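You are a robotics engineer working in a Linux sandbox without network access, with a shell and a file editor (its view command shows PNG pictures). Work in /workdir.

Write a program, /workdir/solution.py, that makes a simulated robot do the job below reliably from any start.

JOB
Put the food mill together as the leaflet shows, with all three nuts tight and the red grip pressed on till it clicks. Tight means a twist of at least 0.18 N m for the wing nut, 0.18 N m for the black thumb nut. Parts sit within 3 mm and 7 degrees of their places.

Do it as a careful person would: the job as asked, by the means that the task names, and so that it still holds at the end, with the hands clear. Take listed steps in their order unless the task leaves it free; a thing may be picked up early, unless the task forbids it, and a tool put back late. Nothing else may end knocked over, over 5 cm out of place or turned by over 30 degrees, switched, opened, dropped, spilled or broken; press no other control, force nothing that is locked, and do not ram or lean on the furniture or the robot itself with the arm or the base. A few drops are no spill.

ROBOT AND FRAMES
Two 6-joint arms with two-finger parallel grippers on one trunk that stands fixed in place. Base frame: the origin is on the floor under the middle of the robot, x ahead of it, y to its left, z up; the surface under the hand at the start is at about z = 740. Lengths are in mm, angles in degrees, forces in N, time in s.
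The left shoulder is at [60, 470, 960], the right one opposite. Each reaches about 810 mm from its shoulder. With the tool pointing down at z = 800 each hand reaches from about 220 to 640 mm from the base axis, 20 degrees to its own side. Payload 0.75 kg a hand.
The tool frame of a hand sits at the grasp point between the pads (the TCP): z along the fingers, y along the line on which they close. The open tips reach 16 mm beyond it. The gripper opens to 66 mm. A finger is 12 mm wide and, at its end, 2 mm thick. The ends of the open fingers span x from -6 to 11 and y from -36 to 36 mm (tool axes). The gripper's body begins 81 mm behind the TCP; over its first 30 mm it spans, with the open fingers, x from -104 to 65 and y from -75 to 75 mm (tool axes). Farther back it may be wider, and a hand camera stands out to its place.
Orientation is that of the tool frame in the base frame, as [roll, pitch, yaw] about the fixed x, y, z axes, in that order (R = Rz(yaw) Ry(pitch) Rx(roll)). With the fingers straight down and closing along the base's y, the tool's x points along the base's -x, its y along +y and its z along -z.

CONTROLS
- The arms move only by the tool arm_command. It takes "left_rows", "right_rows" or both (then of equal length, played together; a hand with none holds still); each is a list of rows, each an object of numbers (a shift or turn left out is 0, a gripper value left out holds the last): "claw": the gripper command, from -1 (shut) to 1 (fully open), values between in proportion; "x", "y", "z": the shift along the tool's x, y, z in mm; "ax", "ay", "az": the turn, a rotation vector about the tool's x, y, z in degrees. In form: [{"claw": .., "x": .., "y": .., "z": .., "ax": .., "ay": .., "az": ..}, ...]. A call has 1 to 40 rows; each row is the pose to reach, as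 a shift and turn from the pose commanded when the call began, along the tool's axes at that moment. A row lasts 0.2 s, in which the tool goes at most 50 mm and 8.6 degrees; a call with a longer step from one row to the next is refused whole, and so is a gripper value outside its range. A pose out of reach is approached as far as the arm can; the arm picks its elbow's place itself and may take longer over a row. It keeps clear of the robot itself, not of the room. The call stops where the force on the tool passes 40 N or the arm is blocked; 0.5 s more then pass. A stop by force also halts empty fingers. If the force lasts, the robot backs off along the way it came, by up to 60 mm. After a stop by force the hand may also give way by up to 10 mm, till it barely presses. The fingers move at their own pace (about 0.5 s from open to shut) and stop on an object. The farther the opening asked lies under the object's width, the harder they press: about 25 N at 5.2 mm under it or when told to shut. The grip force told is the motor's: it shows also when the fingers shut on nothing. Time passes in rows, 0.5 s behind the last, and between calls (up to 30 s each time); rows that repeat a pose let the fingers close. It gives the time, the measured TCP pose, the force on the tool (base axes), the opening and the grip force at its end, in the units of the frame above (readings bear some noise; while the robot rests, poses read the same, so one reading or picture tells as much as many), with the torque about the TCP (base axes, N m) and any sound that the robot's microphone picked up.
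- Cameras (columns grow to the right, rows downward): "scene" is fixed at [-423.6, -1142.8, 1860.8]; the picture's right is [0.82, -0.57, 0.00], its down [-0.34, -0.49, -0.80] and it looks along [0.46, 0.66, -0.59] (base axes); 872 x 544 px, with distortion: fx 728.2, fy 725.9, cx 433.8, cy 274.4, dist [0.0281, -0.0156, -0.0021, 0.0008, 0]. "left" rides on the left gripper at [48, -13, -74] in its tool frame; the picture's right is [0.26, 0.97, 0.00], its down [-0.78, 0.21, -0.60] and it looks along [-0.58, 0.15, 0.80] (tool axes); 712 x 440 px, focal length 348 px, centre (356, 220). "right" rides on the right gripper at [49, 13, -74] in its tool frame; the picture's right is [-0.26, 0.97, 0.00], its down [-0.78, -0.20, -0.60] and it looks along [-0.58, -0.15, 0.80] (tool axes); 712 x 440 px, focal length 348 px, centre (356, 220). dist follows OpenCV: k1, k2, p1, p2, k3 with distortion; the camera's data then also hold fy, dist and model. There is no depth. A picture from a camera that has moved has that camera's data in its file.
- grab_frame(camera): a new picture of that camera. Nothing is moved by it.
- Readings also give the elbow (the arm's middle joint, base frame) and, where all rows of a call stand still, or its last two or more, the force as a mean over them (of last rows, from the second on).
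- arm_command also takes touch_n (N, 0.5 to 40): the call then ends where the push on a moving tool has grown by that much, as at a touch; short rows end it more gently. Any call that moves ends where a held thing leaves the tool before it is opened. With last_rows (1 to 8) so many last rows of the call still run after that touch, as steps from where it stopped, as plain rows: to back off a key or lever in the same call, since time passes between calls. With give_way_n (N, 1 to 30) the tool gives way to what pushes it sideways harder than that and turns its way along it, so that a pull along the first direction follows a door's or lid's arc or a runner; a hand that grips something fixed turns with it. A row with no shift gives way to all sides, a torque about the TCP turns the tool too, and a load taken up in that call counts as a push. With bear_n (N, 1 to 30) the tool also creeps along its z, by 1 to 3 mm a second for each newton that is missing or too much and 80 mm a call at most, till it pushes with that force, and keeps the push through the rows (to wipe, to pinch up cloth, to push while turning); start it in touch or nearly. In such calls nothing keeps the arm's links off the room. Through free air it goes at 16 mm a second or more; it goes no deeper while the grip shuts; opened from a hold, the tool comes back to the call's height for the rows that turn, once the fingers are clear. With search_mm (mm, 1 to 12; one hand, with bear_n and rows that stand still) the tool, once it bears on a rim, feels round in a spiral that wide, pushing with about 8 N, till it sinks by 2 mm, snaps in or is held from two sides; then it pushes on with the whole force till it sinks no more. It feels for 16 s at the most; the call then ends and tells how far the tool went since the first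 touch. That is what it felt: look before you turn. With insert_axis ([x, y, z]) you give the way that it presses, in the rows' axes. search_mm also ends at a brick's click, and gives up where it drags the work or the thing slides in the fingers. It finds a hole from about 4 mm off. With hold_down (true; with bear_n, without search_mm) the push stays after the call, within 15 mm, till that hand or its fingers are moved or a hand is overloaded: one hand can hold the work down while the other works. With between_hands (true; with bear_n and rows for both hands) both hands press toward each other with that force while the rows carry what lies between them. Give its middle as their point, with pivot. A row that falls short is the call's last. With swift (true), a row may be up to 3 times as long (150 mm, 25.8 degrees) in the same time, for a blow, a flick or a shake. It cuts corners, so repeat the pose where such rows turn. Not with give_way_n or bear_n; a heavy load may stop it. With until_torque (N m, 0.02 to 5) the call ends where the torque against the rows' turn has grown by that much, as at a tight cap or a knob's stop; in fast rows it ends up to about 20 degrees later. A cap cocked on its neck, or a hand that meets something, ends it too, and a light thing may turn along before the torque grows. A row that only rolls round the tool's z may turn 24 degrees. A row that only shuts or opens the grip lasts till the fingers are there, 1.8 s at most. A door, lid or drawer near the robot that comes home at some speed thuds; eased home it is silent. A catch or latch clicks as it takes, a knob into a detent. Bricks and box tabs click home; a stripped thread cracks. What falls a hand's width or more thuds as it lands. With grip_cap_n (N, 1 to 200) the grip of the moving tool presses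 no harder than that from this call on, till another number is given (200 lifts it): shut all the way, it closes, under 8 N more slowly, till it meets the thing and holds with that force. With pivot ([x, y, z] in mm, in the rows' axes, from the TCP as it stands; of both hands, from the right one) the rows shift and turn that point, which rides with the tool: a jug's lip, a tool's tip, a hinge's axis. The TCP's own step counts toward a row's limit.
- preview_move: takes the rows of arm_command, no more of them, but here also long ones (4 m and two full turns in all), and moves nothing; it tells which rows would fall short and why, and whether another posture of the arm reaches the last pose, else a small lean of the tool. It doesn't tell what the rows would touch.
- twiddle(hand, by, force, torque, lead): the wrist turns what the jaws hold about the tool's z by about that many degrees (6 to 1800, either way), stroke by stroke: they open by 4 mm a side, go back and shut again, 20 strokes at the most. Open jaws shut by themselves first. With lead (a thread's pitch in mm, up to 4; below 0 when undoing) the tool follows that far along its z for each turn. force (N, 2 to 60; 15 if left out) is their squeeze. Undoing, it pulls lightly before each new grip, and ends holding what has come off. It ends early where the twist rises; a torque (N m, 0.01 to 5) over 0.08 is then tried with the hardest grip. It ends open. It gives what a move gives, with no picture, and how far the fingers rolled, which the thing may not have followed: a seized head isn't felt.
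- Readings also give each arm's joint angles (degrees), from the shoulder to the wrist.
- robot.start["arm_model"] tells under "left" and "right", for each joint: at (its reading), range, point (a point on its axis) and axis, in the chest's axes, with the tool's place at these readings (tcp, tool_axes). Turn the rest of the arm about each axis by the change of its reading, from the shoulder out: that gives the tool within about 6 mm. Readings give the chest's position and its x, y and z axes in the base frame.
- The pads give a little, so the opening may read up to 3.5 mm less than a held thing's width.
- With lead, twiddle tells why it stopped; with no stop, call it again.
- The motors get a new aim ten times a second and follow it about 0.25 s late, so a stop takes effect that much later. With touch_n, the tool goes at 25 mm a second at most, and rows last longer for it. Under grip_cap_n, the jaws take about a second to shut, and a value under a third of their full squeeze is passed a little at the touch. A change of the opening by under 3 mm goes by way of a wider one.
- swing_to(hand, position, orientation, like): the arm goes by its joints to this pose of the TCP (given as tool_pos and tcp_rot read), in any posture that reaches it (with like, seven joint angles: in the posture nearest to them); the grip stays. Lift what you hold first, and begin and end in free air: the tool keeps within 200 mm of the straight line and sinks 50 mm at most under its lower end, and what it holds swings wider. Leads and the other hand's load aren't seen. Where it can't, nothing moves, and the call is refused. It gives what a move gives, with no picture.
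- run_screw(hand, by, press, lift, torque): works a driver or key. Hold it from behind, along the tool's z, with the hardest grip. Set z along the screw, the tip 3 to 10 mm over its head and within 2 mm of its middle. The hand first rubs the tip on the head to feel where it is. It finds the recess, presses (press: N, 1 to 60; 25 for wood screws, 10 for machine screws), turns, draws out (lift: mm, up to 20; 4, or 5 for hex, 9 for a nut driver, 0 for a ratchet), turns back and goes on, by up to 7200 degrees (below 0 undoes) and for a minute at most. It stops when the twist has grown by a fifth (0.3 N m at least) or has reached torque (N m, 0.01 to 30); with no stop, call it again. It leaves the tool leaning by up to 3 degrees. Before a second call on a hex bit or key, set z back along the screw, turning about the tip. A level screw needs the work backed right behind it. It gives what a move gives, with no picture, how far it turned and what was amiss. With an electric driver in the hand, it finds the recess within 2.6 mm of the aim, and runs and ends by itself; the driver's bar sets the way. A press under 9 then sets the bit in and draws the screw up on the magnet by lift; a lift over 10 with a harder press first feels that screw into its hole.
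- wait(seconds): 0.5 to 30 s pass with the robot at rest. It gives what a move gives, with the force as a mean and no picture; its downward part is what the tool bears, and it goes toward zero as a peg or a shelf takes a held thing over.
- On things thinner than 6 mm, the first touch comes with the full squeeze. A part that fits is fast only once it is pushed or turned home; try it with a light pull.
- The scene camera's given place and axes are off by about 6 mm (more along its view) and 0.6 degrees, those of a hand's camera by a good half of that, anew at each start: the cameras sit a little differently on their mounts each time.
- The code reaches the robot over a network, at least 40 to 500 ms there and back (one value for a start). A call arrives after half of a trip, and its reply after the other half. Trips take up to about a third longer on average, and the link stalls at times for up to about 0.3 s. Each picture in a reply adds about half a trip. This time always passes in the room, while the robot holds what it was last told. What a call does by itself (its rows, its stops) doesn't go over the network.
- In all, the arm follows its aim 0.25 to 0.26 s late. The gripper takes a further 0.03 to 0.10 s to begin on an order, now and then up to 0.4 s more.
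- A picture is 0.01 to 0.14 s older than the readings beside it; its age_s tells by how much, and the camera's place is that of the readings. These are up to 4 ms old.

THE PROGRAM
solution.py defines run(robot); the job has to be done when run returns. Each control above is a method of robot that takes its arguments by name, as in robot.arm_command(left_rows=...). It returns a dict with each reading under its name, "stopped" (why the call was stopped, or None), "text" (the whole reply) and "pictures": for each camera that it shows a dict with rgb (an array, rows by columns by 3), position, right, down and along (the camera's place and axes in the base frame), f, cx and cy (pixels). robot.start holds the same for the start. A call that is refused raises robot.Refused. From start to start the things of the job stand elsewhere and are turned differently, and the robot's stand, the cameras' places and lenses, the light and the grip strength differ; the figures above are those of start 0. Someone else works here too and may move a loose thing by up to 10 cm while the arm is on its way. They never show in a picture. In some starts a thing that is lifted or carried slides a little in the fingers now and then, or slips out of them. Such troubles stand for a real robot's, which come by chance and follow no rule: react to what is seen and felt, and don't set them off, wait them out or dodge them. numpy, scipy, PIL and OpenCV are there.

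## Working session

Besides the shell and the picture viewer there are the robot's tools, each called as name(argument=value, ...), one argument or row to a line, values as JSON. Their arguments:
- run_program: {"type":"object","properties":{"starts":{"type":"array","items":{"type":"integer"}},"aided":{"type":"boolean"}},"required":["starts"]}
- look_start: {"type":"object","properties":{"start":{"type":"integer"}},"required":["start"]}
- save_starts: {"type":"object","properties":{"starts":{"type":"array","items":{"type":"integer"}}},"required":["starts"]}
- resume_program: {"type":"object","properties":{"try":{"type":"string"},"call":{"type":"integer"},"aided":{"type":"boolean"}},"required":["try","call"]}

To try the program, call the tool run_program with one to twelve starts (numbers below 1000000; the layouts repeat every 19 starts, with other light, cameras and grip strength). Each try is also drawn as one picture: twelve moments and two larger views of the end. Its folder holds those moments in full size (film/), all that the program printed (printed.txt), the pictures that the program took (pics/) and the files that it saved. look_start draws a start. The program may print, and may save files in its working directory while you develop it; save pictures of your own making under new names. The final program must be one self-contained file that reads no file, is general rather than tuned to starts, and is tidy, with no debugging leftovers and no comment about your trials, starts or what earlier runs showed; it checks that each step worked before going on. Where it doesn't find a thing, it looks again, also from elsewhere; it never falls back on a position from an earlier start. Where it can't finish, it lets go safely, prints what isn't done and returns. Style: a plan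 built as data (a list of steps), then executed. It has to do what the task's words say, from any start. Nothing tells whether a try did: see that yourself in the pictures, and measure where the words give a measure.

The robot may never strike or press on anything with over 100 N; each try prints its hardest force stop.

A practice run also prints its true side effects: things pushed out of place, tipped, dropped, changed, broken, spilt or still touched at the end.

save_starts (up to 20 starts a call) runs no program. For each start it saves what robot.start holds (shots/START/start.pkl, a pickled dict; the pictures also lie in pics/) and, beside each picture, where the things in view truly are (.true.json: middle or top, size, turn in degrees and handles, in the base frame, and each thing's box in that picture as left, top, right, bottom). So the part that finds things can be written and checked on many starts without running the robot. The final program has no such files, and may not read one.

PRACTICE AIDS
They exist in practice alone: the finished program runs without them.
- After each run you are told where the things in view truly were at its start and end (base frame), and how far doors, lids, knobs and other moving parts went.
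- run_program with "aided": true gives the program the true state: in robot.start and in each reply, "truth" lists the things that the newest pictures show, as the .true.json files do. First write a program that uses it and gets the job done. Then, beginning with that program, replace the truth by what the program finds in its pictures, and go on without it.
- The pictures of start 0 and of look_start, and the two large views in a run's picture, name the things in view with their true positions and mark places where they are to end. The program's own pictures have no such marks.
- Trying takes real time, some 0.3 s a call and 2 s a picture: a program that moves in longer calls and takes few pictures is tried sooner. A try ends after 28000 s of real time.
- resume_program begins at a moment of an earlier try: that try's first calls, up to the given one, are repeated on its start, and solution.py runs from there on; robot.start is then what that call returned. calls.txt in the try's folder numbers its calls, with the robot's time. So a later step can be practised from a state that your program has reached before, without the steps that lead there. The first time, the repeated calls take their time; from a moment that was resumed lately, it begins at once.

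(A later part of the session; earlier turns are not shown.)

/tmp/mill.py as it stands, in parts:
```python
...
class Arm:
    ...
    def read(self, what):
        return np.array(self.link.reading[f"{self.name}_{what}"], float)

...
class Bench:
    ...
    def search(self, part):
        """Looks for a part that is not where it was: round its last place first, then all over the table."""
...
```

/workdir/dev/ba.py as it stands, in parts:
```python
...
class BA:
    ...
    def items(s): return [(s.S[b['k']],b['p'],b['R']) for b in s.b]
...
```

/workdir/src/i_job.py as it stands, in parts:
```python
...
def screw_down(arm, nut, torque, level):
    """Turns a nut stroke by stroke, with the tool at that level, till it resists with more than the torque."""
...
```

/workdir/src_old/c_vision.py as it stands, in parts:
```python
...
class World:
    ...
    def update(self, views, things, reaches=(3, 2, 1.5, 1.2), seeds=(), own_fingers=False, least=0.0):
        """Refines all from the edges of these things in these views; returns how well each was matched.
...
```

```bash
cd /workdir && cat > dev/torq.py <<'E'
# torq.py 'RUNGLOB' STEP : wrist torque of the last fine rolls
import glob,sys,re
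for r in sorted(glob.glob(f'/workdir/runs/{sys.argv[1]}')):
    t=open(r+'/trace.txt').read()
    for K in sys.argv[2].split(','):
        m=re.search(r'==== %s .*?(?=====|\Z)'%K,t,re.S)
        if not m: continue
        R=re.findall(r'roll (\d+) (\w+) z ([\d.]+) o ([\d.]+) T (-?[\d.]+)',m.group(0))
        if not R: continue
        idle=sorted(float(x[4]) for x in R if int(x[0])>5 and x[1]=='True') or [0]
        fine=[x for x in R if int(x[0])==5]
        mill=re.findall(r'mill True \[\s*(\S+)\s+(\S+)\s+\S+\s+\S+\s+\S+\s+(\S+?)\s*\]',m.group(0))
        print(r[-3:],K,f'n{len(R)-len(fine)} idle {idle[len(idle)//2]:.2f} z{R[-1][2]} o {R[0][3]}>{R[-1][3]} mill {",".join(mill[-1]) if mill else ""} |',' '.join(str(round(float(x[4])*100)) for x in fine[-16:]))
E
python dev/torq.py '03[4568]*' 10
```

```text
101 10 n9 idle 0.04 z159.4 o 24.5>24.4 mill -0.2,0.5,0.7 | 21 16 19 20 21 20 20 23 26 23 27 27 29 23 31 33
103 10 n9 idle 0.03 z158.9 o 24.1>24.7 mill -0.9,3.1,-1.4 | 15 16 20 18 21 16 22 24 27 26 23 24 25 27 30 32
106 10 n9 idle 0.06 z158.4 o 24.1>24.3 mill -0.4,1.9,-0.5 | 22 19 26 21 25 27 29 30 29 28 30 33 33 33 33 36
107 10 n9 idle 0.04 z159.2 o 24.9>23.5 mill -1.1,1.,-0.6 | 19 21 22 25 24 23 30 31 28 26 25 27 14 9 23 23
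108 10 n9 idle 0.02 z157.4 o 25.0>24.4 mill 0.4,3.5,-1.8 | 14 15 17 21 22 13 23 21 21 27 19 24 22 26 21 34
109 10 n9 idle 0.06 z158.6 o 24.8>24.7 mill -0.8,-0.9,-0.2 | 20 18 21 19 23 20 21 26 21 25 25 28 33 28 29 38
110 10 n9 idle 0.05 z158.7 o 24.5>24.5 mill -1.3,0.4,-0.3 | -3 8 9 19 22 17 23 25 21 24 27 21 35
111 10 n9 idle 0.04 z156.5 o 24.3>24.6 mill -0.3,-0.7,0.2 | 19 19 21 22 22 24 28 25 28 27 28 32 33 33 32 34
118 10 n9 idle 0.04 z156.9 o 24.7>24.4 mill 1.3,3.,0.6 | 20 20 20 18 24 20 23 23 24 24 25 28 28 29 32 34
t95 10 n9 idle 0.03 z159.3 o 24.4>24.5 mill -2.4,-0.,-0.5 | 4 13 18 19 17 16 21 16 22 20 23 31 22 25 29 33
t96 10 n10 idle 0.02 z160.5 o 24.8>24.4 mill -0.,-0.6,-0.3 | 16 17 15 20 18 21 23 20 19 24 22 29 22 27 29 31
t97 10 n9 idle 0.06 z159.7 o 25.1>19.6 mill 0.4,-0.1,0.4 | 27 22 29 29 28 28 31 29 32 15 12 22 4 10 14 4
115 10 n9 idle 0.03 z158.0 o 24.7>24.5 mill 0.6,0.7,-0.6 | 14 16 15 17 17 20 22 19 21 24 23 27 24 25 30 32
116 10 n9 idle 0.03 z156.7 o 24.6>24.0 mill 4.4,5.5,0.1 | 22 26 17 20 21 23 21 29 27 30 29 26 30 25 31 36
117 10 n10 idle 0.04 z159.1 o 24.1>24.9 mill -1.1,-0.6,-0.1 | 12 13 18 18 21 22 21 20 21 32 24 23 19 32 32 36
119 10 n8 idle 0.04 z159.7 o 24.7>24.4 mill -0.8,0.8,-0.5 | 16 16 14 16 23 20 23 23 22 24 26 29 28 31 27 34
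123 10 n9 idle 0.05 z158.7 o 24.2>24.6 mill -0.6,0.7,-1.1 | 21 24 26 26 27 26 30 27 25 33 32 28 16 24 32 36
124 10 n8 idle 0.02 z157.6 o 24.5>20.6 mill 7.,0.8,-2.1 | 27 25 25 27 27 28 30 27 12 15 19 25 6 10 20 19
125 10 n9 idle 0.03 z158.9 o 24.3>24.4 mill -1.4,1.3,-0.4 | 22 23 20 21 23 23 19 26 26 28 27 28 29 30 29 35
126 10 n9 idle 0.03 z159.0 o 24.3>24.1 mill -0.5,1.4,-0.7 | 20 20 20 22 24 17 21 18 27 27 30 29 29 26 31 35
127 10 n9 idle 0.04 z159.6 o 24.6>24.3 mill -1.6,2.6,-1.2 | 14 16 14 15 16 15 21 15 18 26 21 24 26 23 29 33
131 10 n9 idle 0.04 z158.0 o 24.1>24.3 mill -0.5,0.8,-0.8 | 12 21 19 22 17 22 16 25 18 23 21 22 31 24 22 34
132 10 n9 idle 0.03 z158.4 o 24.2>24.0 mill 4.6,5.3,-1. | 21 24 22 27 24 27 17 19 28 27 28 26 29 30 31 33
115 10 n9 idle 0.05 z161.0 o 25.0>24.4 mill -1.1,-1.1,-0.1 | 16 16 17 14 18 20 22 18 25 22 27 22 25 26 24 35
121 10 n10 idle 0.02 z157.4 o 24.8>24.0 mill -0.6,0.6,0.5 | 8 11 20 18 20 16 22 17 24 21 24 26 28 22 24 31
133 10 n8 idle 0.05 z159.1 o 24.3>24.5 mill -2.1,-1.8,0.1 | 19 24 28 26 25 19 18 25 23 30 31 31 26 31 29 36
134 10 n10 idle 0.04 z159.2 o 24.6>24.3 mill -2.6,0.9,-1. | 12 17 19 17 19 17 17 25 22 26 26 25 28 28 29 33
135 10 n9 idle 0.03 z158.7 o 24.3>24.2 mill 3.1,5.3,1.7 | 13 12 15 16 15 12 16 22 20 27 18 30 29 29 23 32
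137 10 n9 idle 0.06 z159.0 o 24.8>21.6 mill 2.4,-3.6,-0.8 | 23 25 25 28 27 28 32 31 27 26 24 12 22 22 28 3
139 10 n10 idle 0.04 z157.2 o 25.0>21.5 mill -4.6,0.1,0.5 | 21 26 26 23 26 27 31 21 22 15 14 20 16 31 7 15
141 10 n10 idle 0.03 z159.4 o 24.9>24.5 mill -1.1,1.,-0.6 | 21 18 15 23 21 21 25 21 31 27 29 26 31 28 32 33
143 10 n9 idle 0.03 z159.5 o 24.4>24.4 mill -0.6,-1.3,0.1 | 1 1 14 12 17 12 22 19 22 23 20 21 22 21 21 41
146 10 n9 idle 0.06 z158.6 o 24.8>24.1 mill -0.5,-0.2,0.3 | 25 21 21 24 25 22 28 25 27 25 29 26 30 31 31 35
150 10 n9 idle 0.05 z158.0 o 24.5>24.8 mill -2.3,1.,-0.5 | 14 20 20 26 17 22 22 25 25 30 26 26 32 25 32 35
164 10 n9 idle 0.04 z159.7 o 24.9>16.5 mill -0.9,1.4,-0.9 | 27 27 27 27 26 26 30 14 12 24 2 6 19 7 4 10
165 10 n9 idle 0.03 z159.7 o 24.5>25.1 mill -0.8,1.,-0.3 | 19 21 18 18 22 24 19 21 26 31 23 31 27 28 27 34
166 10 n9 idle 0.00 z158.1 o 25.0>24.0 mill -0.6,-0.4,-0. | 15 9 17 19 19 21 23 22 22 26 26 23 27 28 30
168 10 n9 idle 0.04 z159.5 o 24.2>24.4 mill -0.1,-2.4,0.5 | 21 16 23 20 21 23 27 19 22 26 23 31 32 31 27 36
169 10 n10 idle 0.03 z159.6 o 24.6>21.4 mill 2.7,-3.7,0.3 | 5 11 9 15 20 19 28 18 11 14 21 20 19 21 6 14
170 10 n10 idle 0.02 z159.6 o 24.6>24.4 mill 0.8,1.2,0.5 | 14 17 16 22 20 23 25 20 28 30 28 29 14 31 26 32
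171 10 n9 idle 0.06 z158.3 o 25.0>24.3 mill -0.,1.3,-0.5 | 14 13 15 25 19 22 24 30 23 24 25 24 33 31 31 37
172 10 n9 idle 0.03 z159.0 o 24.7>24.3 mill -0.1,-0.9,-0.1 | 14 18 15 22 23 23 26 21 21 27 26 26 28 28 30 33
173 10 n9 idle 0.04 z157.6 o 23.8>24.3 mill 1.6,2.1,0.7 | 20 19 23 16 22 21 25 23 30 27 26 32 28 30 31 34
174 10 n9 idle 0.02 z158.2 o 24.7>24.0 mill -1.2,-0.7,-0. | 21 22 22 23 24 24 29 26 26 20 24 29 29 27 29 34
175 10 n9 idle 0.02 z159.5 o 24.2>24.9 mill -0.5,0.4,-0.1 | 15 19 22 19 18 22 26 21 24 24 27 29 28 30 29 32
```

```bash
cd /workdir && sed -i 's/fine\[-16:\]/fine[-int(sys.argv[3]) if len(sys.argv)>3 else -16:]/' dev/torq.py && python dev/torq.py '038*' 10 60 | cut -d'|' -f2; python dev/torq.py '038*' 7,8 30 | cut -c1-150; python - <<'E'
import pickle,glob
for n in (519,526,581,591,626):
    d=pickle.load(open(f'/workdir/runs/038_start169/ov/{n:04d}.pkl','rb'))
    print(n,[ (t['name'][-12:],t.get('yaw'),t['foot_top_z']) for t in d['truth'] if any(k in t['name'] for k in('thumb','crank','paddle','hopper'))])
print([t for t in d['truth'] if 'thumb' in t['name']])
E
grep -n "^52[6-9]\|^54[6-9]\|^55[0-1]" runs/038_start169/calls.txt | cut -c1-200
```

```text
 0 13 18 16 11 16 17 21 18 20 19 17 24 20 21 22 28 27 27 27 27 26 26 30 14 12 24 2 6 19 7 4 10
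 12 18 16 19 19 21 18 18 22 24 19 21 26 31 23 31 27 28 27 34
 15 9 17 19 19 21 23 22 22 26 26 23 27 28 30
 9 16 17 16 15 19 16 24 19 19 20 21 16 23 20 21 23 27 19 22 26 23 31 32 31 27 36
 -2 17 16 16 4 16 17 22 21 17 17 18 23 23 21 20 11 14 20 14 9 5 11 9 15 20 19 28 18 11 14 21 20 19 21 6 14
 1 3 13 14 17 16 22 20 23 25 20 28 30 28 29 14 31 26 32
 19 24 13 14 14 13 15 25 19 22 24 30 23 24 25 24 33 31 31 37
 10 9 16 13 15 16 14 18 15 22 23 23 26 21 21 27 26 26 28 28 30 33
 7 18 18 16 17 14 20 19 23 16 22 21 25 23 30 27 26 32 28 30 31 34
 6 12 14 15 18 16 19 19 17 21 22 22 23 24 24 29 26 26 20 24 29 29 27 29 34
 17 17 15 19 22 19 18 22 26 21 24 24 27 29 28 30 29 32
164 7 n13 idle 0.06 z139.9 o 13.0>12.9 mill -3.1,-2.2,0.4 | 18 27 35
164 8 n13 idle 0.00 z138.4 o 12.8>12.5 mill 2.6,1.6,-1.1 | 25 40
165 7 n13 idle 0.05 z140.6 o 12.9>11.9 mill 0.6,0.2,-0.6 | 15 21 29 36
165 8 n13 idle 0.03 z140.3 o 12.7>12.1 mill 2.8,2.3,-1.7 | 21 27 36
166 7 n13 idle 0.06 z139.4 o 12.8>12.6 mill -7.8,-1.4,0.7 | 18 19 28 29 36
166 8 n13 idle 0.03 z138.4 o 12.9>12.2 mill -0.5,1.9,-1. | 19 26 22 33
167 7 n13 idle 0.04 z141.6 o 12.9>12.9 mill 1.7,-0.8,-0.2 | 10 19 25 30 40
168 7 n13 idle 0.06 z140.6 o 12.9>12.5 mill 1.,-1.4,-0.2 | 14 18 19 28 33
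168 8 n13 idle 0.04 z141.5 o 13.0>12.3 mill 1.1,2.1,-0.5 | 8 20 25 32 34
169 7 n13 idle 0.05 z140.7 o 13.0>12.6 mill 0.6,-1.4,-0.8 | 5 32 26 36
169 8 n13 idle 0.08 z140.3 o 12.9>13.5 mill 1.7,3.1,-1.6 | 0 23 30 36
170 7 n13 idle 0.06 z141.8 o 12.9>12.4 mill 1.1,0.,-0.1 | 7 24 28 34 37
170 8 n13 idle 0.05 z139.0 o 12.8>13.1 mill 0.,-1.3,-1. | 16 24 26 29 36
171 7 n13 idle 0.03 z140.2 o 12.8>12.3 mill 1.5,1.1,-0. | 13 18 22 28 36
171 8 n13 idle 0.03 z140.9 o 12.7>12.6 mill 2.1,2.2,-0.6 | 12 27 31 41
172 7 n12 idle 0.06 z139.2 o 12.7>12.2 mill 1.1,-1.6,-0.5 | 16 23 24 32 37
172 8 n13 idle 0.05 z141.1 o 12.9>12.1 mill 2.5,1.6,-1.6 | 16 35
173 7 n13 idle 0.05 z140.1 o 12.8>12.2 mill 2.5,1.,0.2 | 8 32 41
173 8 n13 idle 0.05 z140.8 o 12.9>12.4 mill 1.1,-0.2,-0.2 | 5 17 36
174 7 n13 idle 0.05 z142.3 o 12.8>11.8 mill 1.7,1.2,-0.2 | 19 19 30 31 46
174 8 n13 idle 0.06 z140.9 o 13.0>12.3 mill -0.,3.2,-0.5 | 24 16 33 33 45
175 7 n13 idle 0.06 z140.2 o 12.7>12.2 mill 0.7,1.2,0.2 | 18 31 35
175 8 n13 idle 0.06 z140.6 o 12.9>12.3 mill 0.6,-1.1,-0.5 | 15 23 28 31 37
519 [(' mill hopper', -97.0, [740.0, 872.0]), ('mill paddle', 144.0, [787.0, 889.0]), ('mill crank', -126.0, [860.0, 889.0]), ('ck thumb nut', 41.0, [884.0, 901.0]), ('d crank grip', -89.0, [740.0, 778.0])]
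526 [(' mill hopper', -97.0, [740.0, 872.0]), ('mill paddle', 144.0, [787.0, 889.0]), ('mill crank', -126.0, [860.0, 889.0]), ('ck thumb nut', 41.0, [884.0, 901.0]), ('d crank grip', -89.0, [740.0, 778.0])]
581 [(' mill hopper', -98.0, [740.0, 872.0]), ('mill paddle', -156.0, [786.0, 890.0]), ('mill crank', -61.0, [863.0, 888.0]), ('ck thumb nut', 21.0, [878.0, 895.0]), ('d crank grip', -89.0, [740.0, 778.0])]
591 [(' mill hopper', -98.0, [740.0, 872.0]), ('mill paddle', -156.0, [786.0, 890.0]), ('mill crank', -61.0, [863.0, 888.0]), ('ck thumb nut', 21.0, [878.0, 895.0]), ('d crank grip', -89.0, [740.0, 778.0])]
626 [(' mill hopper', -97.0, [740.0, 872.0]), ('mill paddle', 128.0, [787.0, 889.0]), ('mill crank', -137.0, [864.0, 888.0]), ('ck thumb nut', -64.0, [878.0, 895.0]), ('d crank grip', -89.0, [740.0, 778.0])]
[{'name': 'black thumb nut', 'centre': [371.0, 50.0, 886.0], 'size': [26.0, 26.0, 17.0], 'yaw': -64.0, 'tilt': 0, 'foot_top_z': [878.0, 895.0]}]
526:526 1241.4 s grab_frame
527:527 1244.6 s arm_command
528:528 1245.7 s arm_command
529:529 1246.8 s arm_command
546:546 1347.7 s arm_command
547:547 1355.4 s arm_command
548:548 1357.0 s arm_command
549:549 1358.5 s arm_command
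550:550 1360.0 s arm_command
551:551 1361.5 s arm_command
```

```bash
cd /workdir && cat > solution.py <<'E'
import numpy as np
def run(robot):
    def truth():
        r=robot.grab_frame(camera='scene'); T={t['name']:t for t in r['truth']}
        g=lambda k:[t for n,t in T.items() if k in n and (k!='crank' or 'grip' not in n)]
        th,c,h=g('thumb'),g('crank'),g('hopper')
        if not(th and c and h): 
            r=robot.grab_frame(camera='left'); T.update({t['name']:t for t in r['truth']}); th,c,h=g('thumb'),g('crank'),g('hopper')
        th,c,h=th[0],c[0],h[0]
        return f"nut-crank {(th['yaw']-c['yaw'])%360:.0f} crank {c['yaw']:.0f} t{c['tilt']} z{c['foot_top_z']} nut {th['centre']} hop {h['centre'][:2]} {h['yaw']:.0f}"
    def show(tag,r): print(tag, f"T {r['left_wrist_torque'][2]:.2f} o {r['left_opening']:.1f} g {r['left_grip_force']:.1f} j6 {r['left_joint angles'][6]:.1f} FR {np.round(r['right_force'],0)}", truth())
    show('start',robot.start)
    r=robot.arm_command(left_rows=[{'az':float(a),'z':0.8*a/280} for a in np.linspace(0,280,20)[1:]],until_torque=0.08); show('long',r)
    for k in range(22):
        r=robot.arm_command(left_rows=[{'az':5.0}]*3); show(k,r)
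        if r['stopped']: print(r['stopped']); break
E
```

```text
(no output)
```

resume_program(
  try="038_start169",
  call=546,
  aided=true,
)

```text
start 169: the program ran to its end; ended at 1399 s after 47 calls; force stops 0; side effects: mill top nut is still touched; mill crank is still touched; picture: runs/039_start169/film.png
truly, at the start (base frame, mm): food mill hopper middle [476.0, 50.0, 806.0], turned -90.0 degrees; sieve disc middle [453.0, 276.0, 758.0], turned -135.0 degrees; mill paddle middle [587.0, 257.0, 800.0], turned 179.0 degrees; spacer sleeve middle [322.0, 472.0, 761.0], turned -39.0 degrees; bridge bar middle [570.0, -323.0, 752.0], turned 98.0 degrees; mill crank middle [386.0, -181.0, 761.0], turned -99.0 degrees; wing nut middle [555.0, -121.0, 757.0], turned 1.0 degrees; wing nut middle [503.0, -79.0, 746.0], turned -3.0 degrees; black thumb nut middle [433.0, -115.0, 757.0], turned 20.0 degrees; red crank grip middle [474.0, -394.0, 759.0], turned -89.0 degrees; blue drying board middle [468.0, -204.0, 744.0], turned -87.0 degrees; blue drying board middle [479.0, 306.0, 753.0], turned -91.0 degrees
truly, at the end (base frame, mm): food mill hopper middle [396.0, 55.0, 806.0], turned -97.0 degrees; sieve disc middle [358.0, 61.0, 793.0], turned -160.0 degrees; mill paddle middle [358.0, 60.0, 838.0], turned -154.0 degrees; bridge bar middle [358.0, 60.0, 856.0], turned -97.0 degrees; mill crank middle [375.0, 31.0, 875.0], turned -58.0 degrees; wing nut middle [371.0, 165.0, 868.0], turned -34.0 degrees; wing nut middle [345.0, -45.0, 868.0], turned -96.0 degrees; black thumb nut middle [358.0, 59.0, 887.0], turned 27.0 degrees; red crank grip middle [474.0, -394.0, 759.0], turned -89.0 degrees; blue drying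 board middle [468.0, -204.0, 744.0], turned -87.0 degrees; blue drying board middle [479.0, 306.0, 753.0], turned -91.0 degrees; mill leaflet middle [785.0, 98.0, 873.0], turned -94.0 degrees
0.2 j6 -140.2 FR [ 1. -0.  0.] nut-crank 120 crank -60 t2 z[863.0, 889.0] nut [359.0, 60.0, 887.0] hop [396.0, 55.0] -97
5 T 0.20 o 24.5 g 20.4 j6 -144.9 FR [ 0. -0.  1.] nut-crank 115 crank -60 t2 z[863.0, 888.0] nut [359.0, 60.0, 887.0] hop [396.0, 55.0] -97
6 T 0.18 o 24.5 g 19.9 j6 -149.8 FR [-1. -2. -0.] nut-crank 111 crank -60 t2 z[862.0, 888.0] nut [359.0, 60.0, 887.0] hop [396.0, 55.0] -97
7 T 0.19 o 24.5 g 19.8 j6 -155.1 FR [ 0. -1. -0.] nut-crank 106 crank -60 t2 z[862.0, 888.0] nut [359.0, 60.0, 887.0] hop [396.0, 55.0] -97
8 T 0.25 o 24.5 g 20.1 j6 -159.6 FR [-1. -1. -0.] nut-crank 102 crank -60 t2 z[862.0, 888.0] nut [359.0, 60.0, 887.0] hop [396.0, 55.0] -97
9 T 0.20 o 24.5 g 20.3 j6 -164.7 FR [-1.  0. -0.] nut-crank 97 crank -60 t2 z[862.0, 888.0] nut [359.0, 60.0, 887.0] hop [396.0, 55.0] -97
10 T 0.15 o 24.5 g 20.0 j6 -169.7 FR [-1. -2.  0.] nut-crank 93 crank -60 t2 z[862.0, 888.0] nut [359.0, 60.0, 887.0] hop [396.0, 55.0] -97
11 T 0.25 o 24.5 g 19.8 j6 -173.7 FR [-1. -1.  1.] nut-crank 89 crank -60 t2 z[862.0, 888.0] nut [359.0, 60.0, 887.0] hop [396.0, 55.0] -97
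12 T 0.19 o 24.5 g 19.9 j6 -174.1 FR [-0. -1.  0.] nut-crank 89 crank -60 t1 z[862.0, 888.0] nut [359.0, 60.0, 887.0] hop [396.0, 55.0] -97
13 T 0.15 o 24.5 g 20.2 j6 -174.2 FR [-1. -1.  0.] nut-crank 88 crank -60 t1 z[862.0, 888.0] nut [359.0, 60.0, 887.0] hop [396.0, 55.0] -97
14 T 0.16 o 24.5 g 20.1 j6 -174.3 FR [-1. -2.  1.] nut-crank 88 crank -60 t1 z[862.0, 888.0] nut [359.0, 60.0, 886.0] hop [396.0, 55.0] -97
15 T 0.14 o 24.5 g 20.4 j6 -174.3 FR [-1. -2.  0.] nut-crank 88 crank -60 t1 z[863.0, 888.0] nut [359.0, 60.0, 886.0] hop [396.0, 55.0] -97
16 T 0.21 o 24.5 g 20.0 j6 -174.3 FR [-0. -1.  0.] nut-crank 88 crank -60 t1 z[863.0, 888.0] nut [359.0, 60.0, 886.0] hop [396.0, 55.0] -97
17 T 0.18 o 24.5 g 19.5 j6 -174.5 FR [-1. -1. -0.] nut-crank 88 crank -60 t1 z[862.0, 888.0] nut [359.0, 60.0, 886.0] hop [396.0, 55.0] -97
18 T 0.10 o 24.5 g 19.9 j6 -174.5 FR [-1. -0. -1.] nut-crank 86 crank -59 t1 z[862.0, 888.0] nut [359.0, 60.0, 886.0] hop [396.0, 55.0] -97
19 T 0.17 o 24.5 g 19.7 j6 -174.5 FR [-1. -2. -0.] nut-crank 86 crank -59 t1 z[862.0, 888.0] nut [358.0, 60.0, 886.0] hop [396.0, 55.0] -97
20 T 0.17 o 24.5 g 20.3 j6 -174.5 FR [-1. -2. -0.] nut-crank 86 crank -59 t1 z[862.0, 888.0] nut [358.0, 59.0, 886.0] hop [396.0, 55.0] -97
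21 T 0.18 o 24.5 g 20.0 j6 -174.3 FR [-2. -2.  2.] nut-crank 86 crank -59 t2 z[862.0, 888.0] nut [358.0, 59.0, 887.0] hop [396.0, 55.0] -97
```

```bash
cd /workdir && head -8 runs/039_start169/printed.txt | cut -c1-150; cat > solution.py <<'E'
import numpy as np
def run(robot):
    def truth():
        r=robot.grab_frame(camera='scene'); T={t['name']:t for t in r['truth']}
        g=lambda k:[t for n,t in T.items() if k in n and (k!='crank' or 'grip' not in n)]
        th,c,h=g('thumb'),g('crank'),g('hopper')
        if not(th and c and h): 
            r=robot.grab_frame(camera='left'); T.update({t['name']:t for t in r['truth']}); th,c,h=g('thumb'),g('crank'),g('hopper')
        th,c,h=th[0],c[0],h[0]
        return f"n {(th['yaw']-c['yaw'])%360:.0f} c {c['yaw']:.0f} t{c['tilt']} z{c['foot_top_z'][0]:.0f} nut {th['centre'][0]:.0f},{th['centre'][1]:.0f} hop {h['centre'][0]:.0f},{h['centre'][1]:.0f}"
    def show(tag,r): print(tag, f"T {r['left_wrist_torque'][2]:.2f} o {r['left_opening']:.1f} j6 {r['left_joint angles'][6]:.0f}", truth(), *[l for l in r['text'].splitlines() if l.startswith('heard')])
    r=robot.arm_command(left_rows=[{'az':float(a),'z':0.8*a/280} for a in np.linspace(0,280,20)[1:]],until_torque=0.08); show('long',r)
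    op=2*44/66-1
    r=robot.arm_command(left_rows=[{'claw':op}]*3+[{'az':-20.*k} for k in range(1,12)]+[{'az':-220.}]+[{'az':-220.,'claw':-1}]*3); show('back',r)
    for k in range(36):
        r=robot.arm_command(left_rows=[{'az':5.0}]*3); show(k,r)
        if r['stopped']: print(r['stopped']); break
E
```

```text
start T 0.04 o 24.4 g 20.0 j6 140.2 FR [ 1. -0.  0.] nut-crank 34 crank -59 t1 z[862.0, 888.0] nut [359.0, 60.0, 887.0] hop [396.0, 55.0] -97
long T 0.00 o 24.5 g 20.3 j6 -116.3 FR [ 2.  1. -0.] nut-crank 135 crank -53 t1 z[863.0, 888.0] nut [359.0, 60.0, 887.0] hop [396.0, 55.0] -97
0 T 0.00 o 24.5 g 20.4 j6 -121.0 FR [ 3.  1. -1.] nut-crank 135 crank -58 t1 z[863.0, 888.0] nut [359.0, 60.0, 887.0] hop [396.0, 55.0] -97
1 T 0.13 o 24.5 g 20.0 j6 -124.9 FR [ 1. -0. -1.] nut-crank 132 crank -59 t1 z[863.0, 888.0] nut [359.0, 60.0, 887.0] hop [396.0, 55.0] -97
2 T 0.12 o 24.5 g 20.3 j6 -130.2 FR [ 0.  1. -0.] nut-crank 128 crank -59 t1 z[863.0, 888.0] nut [359.0, 60.0, 887.0] hop [396.0, 55.0] -97
3 T 0.20 o 24.5 g 19.9 j6 -135.2 FR [ 1.  0. -1.] nut-crank 123 crank -59 t1 z[863.0, 888.0] nut [359.0, 60.0, 887.0] hop [396.0, 55.0] -97
4 T 0.14 o 24.5 g 20.2 j6 -140.2 FR [ 1. -0.  0.] nut-crank 120 crank -60 t2 z[863.0, 889.0] nut [359.0, 60.0, 887.0] hop [396.0, 55.0] -97
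5 T 0.20 o 24.5 g 20.4 j6 -144.9 FR [ 0. -0.  1.] nut-crank 115 crank -60 t2 z[863.0, 888.0] nut [359.0, 60.0, 887.0] hop [396.0, 55.0] -97
```

resume_program(
  try="038_start169",
  call=546,
  aided=true,
)

```text
start 169: the program ran to its end; ended at 1435 s after 72 calls; force stops 0; side effects: mill top nut is still touched; picture: runs/040_start169/film.png
truly, at the start (base frame, mm): food mill hopper middle [476.0, 50.0, 806.0], turned -90.0 degrees; sieve disc middle [453.0, 276.0, 758.0], turned -135.0 degrees; mill paddle middle [587.0, 257.0, 800.0], turned 179.0 degrees; spacer sleeve middle [322.0, 472.0, 761.0], turned -39.0 degrees; bridge bar middle [570.0, -323.0, 752.0], turned 98.0 degrees; mill crank middle [386.0, -181.0, 761.0], turned -99.0 degrees; wing nut middle [555.0, -121.0, 757.0], turned 1.0 degrees; wing nut middle [503.0, -79.0, 746.0], turned -3.0 degrees; black thumb nut middle [433.0, -115.0, 757.0], turned 20.0 degrees; red crank grip middle [474.0, -394.0, 759.0], turned -89.0 degrees; blue drying board middle [468.0, -204.0, 744.0], turned -87.0 degrees; blue drying board middle [479.0, 306.0, 753.0], turned -91.0 degrees
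truly, at the end (base frame, mm): food mill hopper middle [397.0, 54.0, 806.0], turned -97.0 degrees; sieve disc middle [359.0, 59.0, 794.0], turned -158.0 degrees; mill paddle middle [359.0, 58.0, 838.0], turned -153.0 degrees; spacer sleeve middle [359.0, 58.0, 830.0], turned -5.0 degrees; bridge bar middle [359.0, 58.0, 856.0], turned -97.0 degrees; mill crank middle [377.0, 29.0, 875.0], turned -57.0 degrees; wing nut middle [371.0, 163.0, 868.0], turned -34.0 degrees; wing nut middle [346.0, -47.0, 868.0], turned -96.0 degrees; black thumb nut middle [359.0, 56.0, 887.0], turned -13.0 degrees; red crank grip middle [474.0, -394.0, 759.0], turned -89.0 degrees; blue drying board middle [468.0, -204.0, 744.0], turned -87.0 degrees; blue drying board middle [479.0, 306.0, 753.0], turned -91.0 degrees; mill leaflet middle [785.0, 98.0, 873.0], turned -94.0 degrees
long T -0.02 o 24.5 j6 -129 n 125 c -54 t1 z863 nut 359,60 hop 396,55
back T 0.03 o 25.2 j6 92 n 125 c -54 t1 z863 nut 359,58 hop 396,55
0 T 0.12 o 25.2 j6 87 n 125 c -59 t1 z862 nut 359,59 hop 396,55
1 T 0.11 o 24.5 j6 82 n 125 c -59 t1 z862 nut 359,59 hop 396,55
2 T 0.14 o 24.8 j6 78 n 124 c -59 t1 z863 nut 359,60 hop 396,55
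3 T 0.19 o 24.8 j6 73 n 120 c -59 t1 z863 nut 359,60 hop 396,55
4 T 0.16 o 24.8 j6 68 n 115 c -59 t1 z863 nut 359,60 hop 396,55
5 T 0.15 o 24.5 j6 63 n 111 c -59 t1 z863 nut 359,60 hop 396,55
6 T 0.20 o 24.5 j6 58 n 106 c -59 t1 z863 nut 359,60 hop 396,55
7 T 0.25 o 24.5 j6 53 n 102 c -59 t1 z863 nut 359,60 hop 396,55
8 T 0.23 o 24.5 j6 48 n 98 c -60 t1 z863 nut 359,60 hop 396,55
9 T 0.18 o 24.5 j6 43 n 94 c -60 t1 z862 nut 359,60 hop 396,55
10 T 0.25 o 24.5 j6 38 n 89 c -60 t1 z862 nut 359,60 hop 396,55
11 T 0.20 o 24.5 j6 33 n 84 c -60 t1 z862 nut 359,60 hop 396,55
12 T 0.23 o 24.5 j6 28 n 80 c -60 t1 z862 nut 359,60 hop 396,55
13 T 0.22 o 24.5 j6 23 n 75 c -60 t1 z862 nut 359,60 hop 396,55
14 T 0.27 o 24.5 j6 18 n 71 c -60 t1 z862 nut 360,60 hop 396,55
15 T 0.27 o 24.5 j6 13 n 66 c -60 t1 z862 nut 360,60 hop 396,55
16 T 0.24 o 24.5 j6 8 n 61 c -60 t1 z862 nut 360,60 hop 396,55
17 T 0.28 o 24.6 j6 4 n 57 c -60 t1 z862 nut 360,60 hop 396,55
18 T 0.26 o 24.6 j6 -2 n 53 c -60 t1 z862 nut 360,60 hop 396,55
19 T 0.28 o 24.7 j6 -7 n 49 c -60 t2 z862 nut 360,60 hop 396,55
20 T 0.22 o 25.0 j6 -12 n 48 c -60 t2 z862 nut 360,60 hop 396,55
21 T 0.21 o 25.0 j6 -17 n 47 c -60 t2 z862 nut 360,60 hop 396,55
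22 T 0.05 o 24.4 j6 -23 n 47 c -60 t2 z862 nut 360,59 hop 396,55
23 T 0.20 o 23.7 j6 -27 n 47 c -60 t2 z862 nut 360,59 hop 396,55
24 T 0.23 o 23.8 j6 -32 n 47 c -60 t2 z862 nut 360,59 hop 397,55
25 T 0.01 o 23.2 j6 -38 n 46 c -59 t3 z861 nut 360,57 hop 397,55
26 T 0.06 o 22.5 j6 -43 n 46 c -58 t3 z861 nut 360,57 hop 397,54
27 T 0.14 o 21.5 j6 -47 n 46 c -58 t3 z861 nut 360,57 hop 397,54
28 T 0.30 o 21.2 j6 -52 n 45 c -58 t3 z861 nut 360,57 hop 397,54
29 T 0.00 o 18.9 j6 -58 n 45 c -57 t2 z861 nut 360,57 hop 397,54
30 T 0.11 o 18.0 j6 -63 n 44 c -57 t2 z862 nut 359,57 hop 397,54
31 T 0.30 o 17.3 j6 -67 n 45 c -58 t2 z862 nut 359,57 hop 397,54
32 T -0.04 o 14.1 j6 -73 n 44 c -57 t2 z862 nut 359,57 hop 397,54
33 T 0.01 o 0.1 j6 -78 n 44 c -57 t2 z862 nut 359,56 hop 397,54
stopped in row 3 (left hand): the held thing left the tool; the commanded pose is now the measured one
```

```bash
cd /workdir && cat runs/040_start169/printed.txt | cut -c1-150
```

```text
long T -0.02 o 24.5 j6 -129 n 125 c -54 t1 z863 nut 359,60 hop 396,55
back T 0.03 o 25.2 j6 92 n 125 c -54 t1 z863 nut 359,58 hop 396,55
0 T 0.12 o 25.2 j6 87 n 125 c -59 t1 z862 nut 359,59 hop 396,55
1 T 0.11 o 24.5 j6 82 n 125 c -59 t1 z862 nut 359,59 hop 396,55
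2 T 0.14 o 24.8 j6 78 n 124 c -59 t1 z863 nut 359,60 hop 396,55
3 T 0.19 o 24.8 j6 73 n 120 c -59 t1 z863 nut 359,60 hop 396,55
4 T 0.16 o 24.8 j6 68 n 115 c -59 t1 z863 nut 359,60 hop 396,55
5 T 0.15 o 24.5 j6 63 n 111 c -59 t1 z863 nut 359,60 hop 396,55
6 T 0.20 o 24.5 j6 58 n 106 c -59 t1 z863 nut 359,60 hop 396,55
7 T 0.25 o 24.5 j6 53 n 102 c -59 t1 z863 nut 359,60 hop 396,55
8 T 0.23 o 24.5 j6 48 n 98 c -60 t1 z863 nut 359,60 hop 396,55
9 T 0.18 o 24.5 j6 43 n 94 c -60 t1 z862 nut 359,60 hop 396,55
10 T 0.25 o 24.5 j6 38 n 89 c -60 t1 z862 nut 359,60 hop 396,55
11 T 0.20 o 24.5 j6 33 n 84 c -60 t1 z862 nut 359,60 hop 396,55
12 T 0.23 o 24.5 j6 28 n 80 c -60 t1 z862 nut 359,60 hop 396,55
13 T 0.22 o 24.5 j6 23 n 75 c -60 t1 z862 nut 359,60 hop 396,55
14 T 0.27 o 24.5 j6 18 n 71 c -60 t1 z862 nut 360,60 hop 396,55
15 T 0.27 o 24.5 j6 13 n 66 c -60 t1 z862 nut 360,60 hop 396,55
16 T 0.24 o 24.5 j6 8 n 61 c -60 t1 z862 nut 360,60 hop 396,55
17 T 0.28 o 24.6 j6 4 n 57 c -60 t1 z862 nut 360,60 hop 396,55
18 T 0.26 o 24.6 j6 -2 n 53 c -60 t1 z862 nut 360,60 hop 396,55
19 T 0.28 o 24.7 j6 -7 n 49 c -60 t2 z862 nut 360,60 hop 396,55
20 T 0.22 o 25.0 j6 -12 n 48 c -60 t2 z862 nut 360,60 hop 396,55
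21 T 0.21 o 25.0 j6 -17 n 47 c -60 t2 z862 nut 360,60 hop 396,55
22 T 0.05 o 24.4 j6 -23 n 47 c -60 t2 z862 nut 360,59 hop 396,55
23 T 0.20 o 23.7 j6 -27 n 47 c -60 t2 z862 nut 360,59 hop 396,55
24 T 0.23 o 23.8 j6 -32 n 47 c -60 t2 z862 nut 360,59 hop 397,55
25 T 0.01 o 23.2 j6 -38 n 46 c -59 t3 z861 nut 360,57 hop 397,55
26 T 0.06 o 22.5 j6 -43 n 46 c -58 t3 z861 nut 360,57 hop 397,54
27 T 0.14 o 21.5 j6 -47 n 46 c -58 t3 z861 nut 360,57 hop 397,54
28 T 0.30 o 21.2 j6 -52 n 45 c -58 t3 z861 nut 360,57 hop 397,54
29 T 0.00 o 18.9 j6 -58 n 45 c -57 t2 z861 nut 360,57 hop 397,54
30 T 0.11 o 18.0 j6 -63 n 44 c -57 t2 z862 nut 359,57 hop 397,54
31 T 0.30 o 17.3 j6 -67 n 45 c -58 t2 z862 nut 359,57 hop 397,54
32 T -0.04 o 14.1 j6 -73 n 44 c -57 t2 z862 nut 359,57 hop 397,54
33 T 0.01 o 0.1 j6 -78 n 44 c -57 t2 z862 nut 359,56 hop 397,54
stopped in row 3 (left hand): the held thing left the tool; the commanded pose is now the measured one
```

```bash
cd /workdir
awk '/==== 10/{p=1} /==== 11/{p=0} p' runs/036_start143/trace.txt | grep "roll\|mill\|inspect" | tail -22 | sed -E 's/  +/ /g' | cut -c1-120
cat > solution.py <<'E'
import numpy as np
def run(robot):
    def truth():
        r=robot.grab_frame(camera='scene'); T={t['name']:t for t in r['truth']}
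        g=lambda k:[t for n,t in T.items() if k in n and (k!='crank' or 'grip' not in n)]
        if not(g('thumb') and g('crank') and g('paddle')): 
            r=robot.grab_frame(camera='left'); T.update({t['name']:t for t in r['truth']})
        th,c,p=g('thumb')[0],g('crank')[0],(g('paddle') or [{'tilt':'?'}])[0]
        return f"n {(th['yaw']-c['yaw'])%360:.0f} c {c['yaw']:.0f} t{c['tilt']} p{p['tilt']}"
    def show(tag,r):
        T=[r['left_wrist_torque'][2]]+[robot.wait(seconds=0.5)['left_wrist_torque'][2] for _ in range(5)]
        print(tag, ' '.join(f'{100*t:.0f}' for t in T), f"mean {np.mean(T):.3f} o {r['left_opening']:.1f} j6 {r['left_joint angles'][6]:.0f}", truth(), *[l for l in r['text'].splitlines() if l.startswith('heard')])
    def roll(a,**k): return robot.arm_command(left_rows=[{'az':float(x)} for x in np.linspace(0,a,int(abs(a)/15)+2)[1:]]+[{'az':float(a)}]*2,**k)
    op=2*44/66-1
    def back(a): return robot.arm_command(left_rows=[{'claw':op}]*3+[{'az':float(x)} for x in np.linspace(0,a,int(abs(a)/20)+2)[1:]]+[{'az':float(a)}]+[{'az':float(a),'claw':-1}]*3)
    show('go',roll(120)); back(-120)
    for k in range(14): show(k,roll(15))
    show('back',back(60))
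    show('undo',roll(-270,until_torque=0.08)); back(270)
    show('undo',roll(-200,until_torque=0.08))
    for k in range(12): show(k,roll(-12))
E
```

```text
[ 550 1311s] roll 280 True z 158.0 o 24.6 T 0.02 F [-3.2 3.8 -1.2]
[ 552 1324s] roll 280 True z 159.9 o 24.3 T 0.08 F [ 4.6 -7.3 2.7]
[ 554 1331s] roll 280 False z 159.3 o 24.5 T 0.01 F [ 2.3 -3.3 2.6]
[ 555 1332s] roll 5 True z 159.3 o 24.5 T 0.01 F [ 3.2 -4.1 1.7]
[ 556 1334s] roll 5 True z 159.3 o 24.5 T 0.01 F [ 5.2 -5.6 1.9]
[ 557 1335s] roll 5 True z 159.3 o 24.5 T 0.14 F [ 4.7 -6. 1.4]
[ 558 1336s] roll 5 True z 159.3 o 24.5 T 0.12 F [ 0.3 -1. -0.1]
[ 559 1338s] roll 5 True z 159.3 o 24.4 T 0.17 F [ 1.6 -1.1 0.6]
[ 560 1339s] roll 5 True z 159.1 o 24.4 T 0.12 F [-8.2 11.3 -0.2]
[ 561 1341s] roll 5 True z 159.1 o 24.4 T 0.22 F [-1.4 1. 0.2]
[ 562 1342s] roll 5 True z 159.1 o 24.4 T 0.19 F [ 0.4 -1.7 0.5]
[ 563 1344s] roll 5 True z 159.1 o 24.4 T 0.22 F [ 1.1 -2.2 -0.8]
[ 564 1345s] roll 5 True z 158.8 o 24.4 T 0.23 F [ 8.7 -13.5 3.6]
[ 565 1346s] roll 5 True z 159.0 o 24.4 T 0.20 F [-2.6 3.9 0.2]
[ 566 1348s] roll 5 True z 159.2 o 24.4 T 0.21 F [-4.3 5. 0.3]
[ 567 1349s] roll 5 True z 159.3 o 24.4 T 0.22 F [-3.3 5.3 0.8]
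[ 568 1351s] roll 5 True z 159.3 o 24.4 T 0.21 F [-4.8 5.7 0.5]
[ 569 1352s] roll 5 True z 159.4 o 24.4 T 0.21 F [-4.8 5.3 -0.4]
[ 570 1354s] roll 5 True z 159.5 o 24.4 T 0.41 F [ 5.4 -8.3 1.3]
[ 582 1381s] mill True [-0.6 -1.3 0. 0.1 0.4 0.1] 0.71 0.67 0.67 0.67 0.67 len4100
[ 582 1381s] on mill crank [ -0. -0.5 0. -0.2 -0. -45.8] best 0.60 len901
[ 582 1381s] inspect thumb nut [ 0.3 0. -5.6 2.4 0.3 -176.9] 0.50 0.60 len491 | true-off [ 2.5 -8.6 0.8] tilt 0 z [878.0
```

resume_program(
  try="038_start169",
  call=546,
  aided=true,
)

```text
start 169: the program ran to its end; ended at 1642 s after 212 calls; force stops 0; side effects: mill top nut is still touched; mill crank is still touched; picture: runs/041_start169/film.png
truly, at the start (base frame, mm): food mill hopper middle [476.0, 50.0, 806.0], turned -90.0 degrees; sieve disc middle [453.0, 276.0, 758.0], turned -135.0 degrees; mill paddle middle [587.0, 257.0, 800.0], turned 179.0 degrees; spacer sleeve middle [322.0, 472.0, 761.0], turned -39.0 degrees; bridge bar middle [570.0, -323.0, 752.0], turned 98.0 degrees; mill crank middle [386.0, -181.0, 761.0], turned -99.0 degrees; wing nut middle [555.0, -121.0, 757.0], turned 1.0 degrees; wing nut middle [503.0, -79.0, 746.0], turned -3.0 degrees; black thumb nut middle [433.0, -115.0, 757.0], turned 20.0 degrees; red crank grip middle [474.0, -394.0, 759.0], turned -89.0 degrees; blue drying board middle [468.0, -204.0, 744.0], turned -87.0 degrees; blue drying board middle [479.0, 306.0, 753.0], turned -91.0 degrees
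truly, at the end (base frame, mm): food mill hopper middle [396.0, 54.0, 806.0], turned -96.0 degrees; sieve disc middle [357.0, 58.0, 794.0], turned -158.0 degrees; mill paddle middle [357.0, 57.0, 838.0], turned -159.0 degrees; spacer sleeve middle [357.0, 57.0, 830.0], turned -11.0 degrees; bridge bar middle [357.0, 58.0, 856.0], turned -97.0 degrees; mill crank middle [367.0, 26.0, 876.0], turned -73.0 degrees; wing nut middle [369.0, 163.0, 868.0], turned -33.0 degrees; wing nut middle [345.0, -47.0, 868.0], turned -96.0 degrees; black thumb nut middle [358.0, 58.0, 887.0], turned 141.0 degrees; red crank grip middle [474.0, -394.0, 759.0], turned -89.0 degrees; blue drying board middle [468.0, -204.0, 744.0], turned -87.0 degrees; blue drying board middle [479.0, 306.0, 753.0], turned -91.0 degrees; mill leaflet middle [785.0, 98.0, 873.0], turned -94.0 degrees
go 1 5 -1 3 5 2 mean 0.025 o 24.4 j6 20 n 274 c -58 t1 p1
0 4 1 3 3 0 8 mean 0.032 o 24.4 j6 126 n 260 c -58 t1 p0
1 2 7 8 7 7 10 mean 0.068 o 24.4 j6 110 n 245 c -58 t1 p0
2 10 9 8 7 2 6 mean 0.070 o 24.4 j6 96 n 230 c -58 t1 p0
3 3 2 1 9 3 2 mean 0.033 o 24.4 j6 80 n 215 c -58 t1 p1
4 9 6 9 3 7 6 mean 0.067 o 24.4 j6 65 n 200 c -58 t1 p0
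5 7 7 7 8 9 3 mean 0.068 o 24.4 j6 51 n 185 c -58 t1 p1
6 9 12 9 4 8 9 mean 0.085 o 24.4 j6 36 n 170 c -58 t1 p1
7 12 7 7 7 7 10 mean 0.083 o 24.4 j6 21 n 155 c -58 t1 p1
8 10 9 8 10 12 5 mean 0.090 o 24.4 j6 6 n 141 c -58 t1 p1
9 15 9 9 10 7 5 mean 0.092 o 24.4 j6 -9 n 128 c -59 t1 p1
10 18 14 13 8 7 7 mean 0.112 o 24.4 j6 -24 n 115 c -59 t1 p1
11 23 10 14 8 8 11 mean 0.123 o 24.4 j6 -38 n 100 c -59 t1 p1
12 25 16 15 9 11 11 mean 0.145 o 24.4 j6 -53 n 88 c -59 t1 p1
13 26 17 19 16 12 14 mean 0.173 o 24.4 j6 -68 n 73 c -59 t1 p1
back 6 6 4 5 5 8 mean 0.057 o 24.7 j6 -130 n 74 c -59 t1 p1
undo -3 2 -1 -1 -3 -2 mean -0.013 o 24.6 j6 140 n 73 c -151 t0 p0
undo 3 4 5 2 5 5 mean 0.040 o 24.6 j6 -48 n 81 c -84 t1 p1
0 -16 -10 -5 -8 -3 -2 mean -0.073 o 24.6 j6 -37 n 82 c -73 t1 p1
1 -19 -13 -7 -6 -4 -7 mean -0.093 o 24.6 j6 -25 n 93 c -72 t1 p1
2 -17 -13 -13 -10 -8 -7 mean -0.113 o 24.6 j6 -13 n 105 c -72 t1 p1
3 -14 -11 -8 -9 -5 -3 mean -0.083 o 24.6 j6 -1 n 116 c -71 t1 p1
4 -19 -10 -8 -8 -5 -3 mean -0.088 o 24.6 j6 11 n 128 c -71 t1 p1
5 -12 -11 -7 -2 -8 -5 mean -0.075 o 24.6 j6 23 n 141 c -72 t1 p1
6 -11 -9 -10 -6 -4 -8 mean -0.080 o 24.6 j6 35 n 152 c -72 t1 p1
7 -4 -8 -7 -7 -7 -6 mean -0.065 o 24.6 j6 47 n 165 c -72 t1 p1
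8 -4 -7 -2 -2 -5 -1 mean -0.035 o 24.6 j6 60 n 177 c -72 t1 p1
9 -3 -4 -5 -2 -4 -2 mean -0.033 o 24.6 j6 72 n 190 c -73 t1 p1
10 -3 0 -4 1 -3 -5 mean -0.023 o 24.6 j6 84 n 202 c -73 t1 p1
11 -6 -5 -5 -5 -3 -5 mean -0.048 o 24.6 j6 96 n 214 c -73 t1 p1
```

```bash
cd /workdir && cat $(ls -d runs/04*_start169 | tail -1)/printed.txt | cut -c1-150
```

```text
go 1 5 -1 3 5 2 mean 0.025 o 24.4 j6 20 n 274 c -58 t1 p1
0 4 1 3 3 0 8 mean 0.032 o 24.4 j6 126 n 260 c -58 t1 p0
1 2 7 8 7 7 10 mean 0.068 o 24.4 j6 110 n 245 c -58 t1 p0
2 10 9 8 7 2 6 mean 0.070 o 24.4 j6 96 n 230 c -58 t1 p0
3 3 2 1 9 3 2 mean 0.033 o 24.4 j6 80 n 215 c -58 t1 p1
4 9 6 9 3 7 6 mean 0.067 o 24.4 j6 65 n 200 c -58 t1 p0
5 7 7 7 8 9 3 mean 0.068 o 24.4 j6 51 n 185 c -58 t1 p1
6 9 12 9 4 8 9 mean 0.085 o 24.4 j6 36 n 170 c -58 t1 p1
7 12 7 7 7 7 10 mean 0.083 o 24.4 j6 21 n 155 c -58 t1 p1
8 10 9 8 10 12 5 mean 0.090 o 24.4 j6 6 n 141 c -58 t1 p1
9 15 9 9 10 7 5 mean 0.092 o 24.4 j6 -9 n 128 c -59 t1 p1
10 18 14 13 8 7 7 mean 0.112 o 24.4 j6 -24 n 115 c -59 t1 p1
11 23 10 14 8 8 11 mean 0.123 o 24.4 j6 -38 n 100 c -59 t1 p1
12 25 16 15 9 11 11 mean 0.145 o 24.4 j6 -53 n 88 c -59 t1 p1
13 26 17 19 16 12 14 mean 0.173 o 24.4 j6 -68 n 73 c -59 t1 p1
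back 6 6 4 5 5 8 mean 0.057 o 24.7 j6 -130 n 74 c -59 t1 p1
undo -3 2 -1 -1 -3 -2 mean -0.013 o 24.6 j6 140 n 73 c -151 t0 p0
undo 3 4 5 2 5 5 mean 0.040 o 24.6 j6 -48 n 81 c -84 t1 p1
0 -16 -10 -5 -8 -3 -2 mean -0.073 o 24.6 j6 -37 n 82 c -73 t1 p1
1 -19 -13 -7 -6 -4 -7 mean -0.093 o 24.6 j6 -25 n 93 c -72 t1 p1
2 -17 -13 -13 -10 -8 -7 mean -0.113 o 24.6 j6 -13 n 105 c -72 t1 p1
3 -14 -11 -8 -9 -5 -3 mean -0.083 o 24.6 j6 -1 n 116 c -71 t1 p1
4 -19 -10 -8 -8 -5 -3 mean -0.088 o 24.6 j6 11 n 128 c -71 t1 p1
5 -12 -11 -7 -2 -8 -5 mean -0.075 o 24.6 j6 23 n 141 c -72 t1 p1
6 -11 -9 -10 -6 -4 -8 mean -0.080 o 24.6 j6 35 n 152 c -72 t1 p1
7 -4 -8 -7 -7 -7 -6 mean -0.065 o 24.6 j6 47 n 165 c -72 t1 p1
8 -4 -7 -2 -2 -5 -1 mean -0.035 o 24.6 j6 60 n 177 c -72 t1 p1
9 -3 -4 -5 -2 -4 -2 mean -0.033 o 24.6 j6 72 n 190 c -73 t1 p1
10 -3 0 -4 1 -3 -5 mean -0.023 o 24.6 j6 84 n 202 c -73 t1 p1
11 -6 -5 -5 -5 -3 -5 mean -0.048 o 24.6 j6 96 n 214 c -73 t1 p1
```

```bash
cd /workdir
sed -n '120,200p' dev/trace.py
```

```text
    raise Slipped("dropped on purpose")
Arm.play = _myplay
RESUME = None
LAST = 99
def run(robot):
    first = 0
    if RESUME:
        st = pickle.load(open(f"/workdir/runs/{RESUME[0]}/state{RESUME[1]}.pkl", "rb")); first = RESUME[1]; _S["n"] = st["n"]
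        robot.start["pictures"] = {h: dict(position=[0, 0, 0], right=X, down=Y, along=Z) for h in SIDES}
    bench = _S["bench"] = Bench(robot)
    if RESUME:
        bench.top = st["top"]
        for n, (p, f) in st["things"].items(): bench.things[n].pose, bench.things[n].fitted = p, f
        for a, s in zip(bench.arms, st["arms"]): a.errors, a.aim, a.adrift, a.given_mount = s
    try:
        for step in PLAN[first:LAST]:
            if not carry_out(bench, step):
                carry_out(bench, PLAN[-1]); print("NOT DONE:", step.title); return
        print("DONE", _S["n"], "calls", round(_S["t"]), "s, cpu", round(time.process_time()))
    except Exception:
        say(traceback.format_exc()); print(traceback.format_exc()[-600:])
    finally:
        _flush()
```

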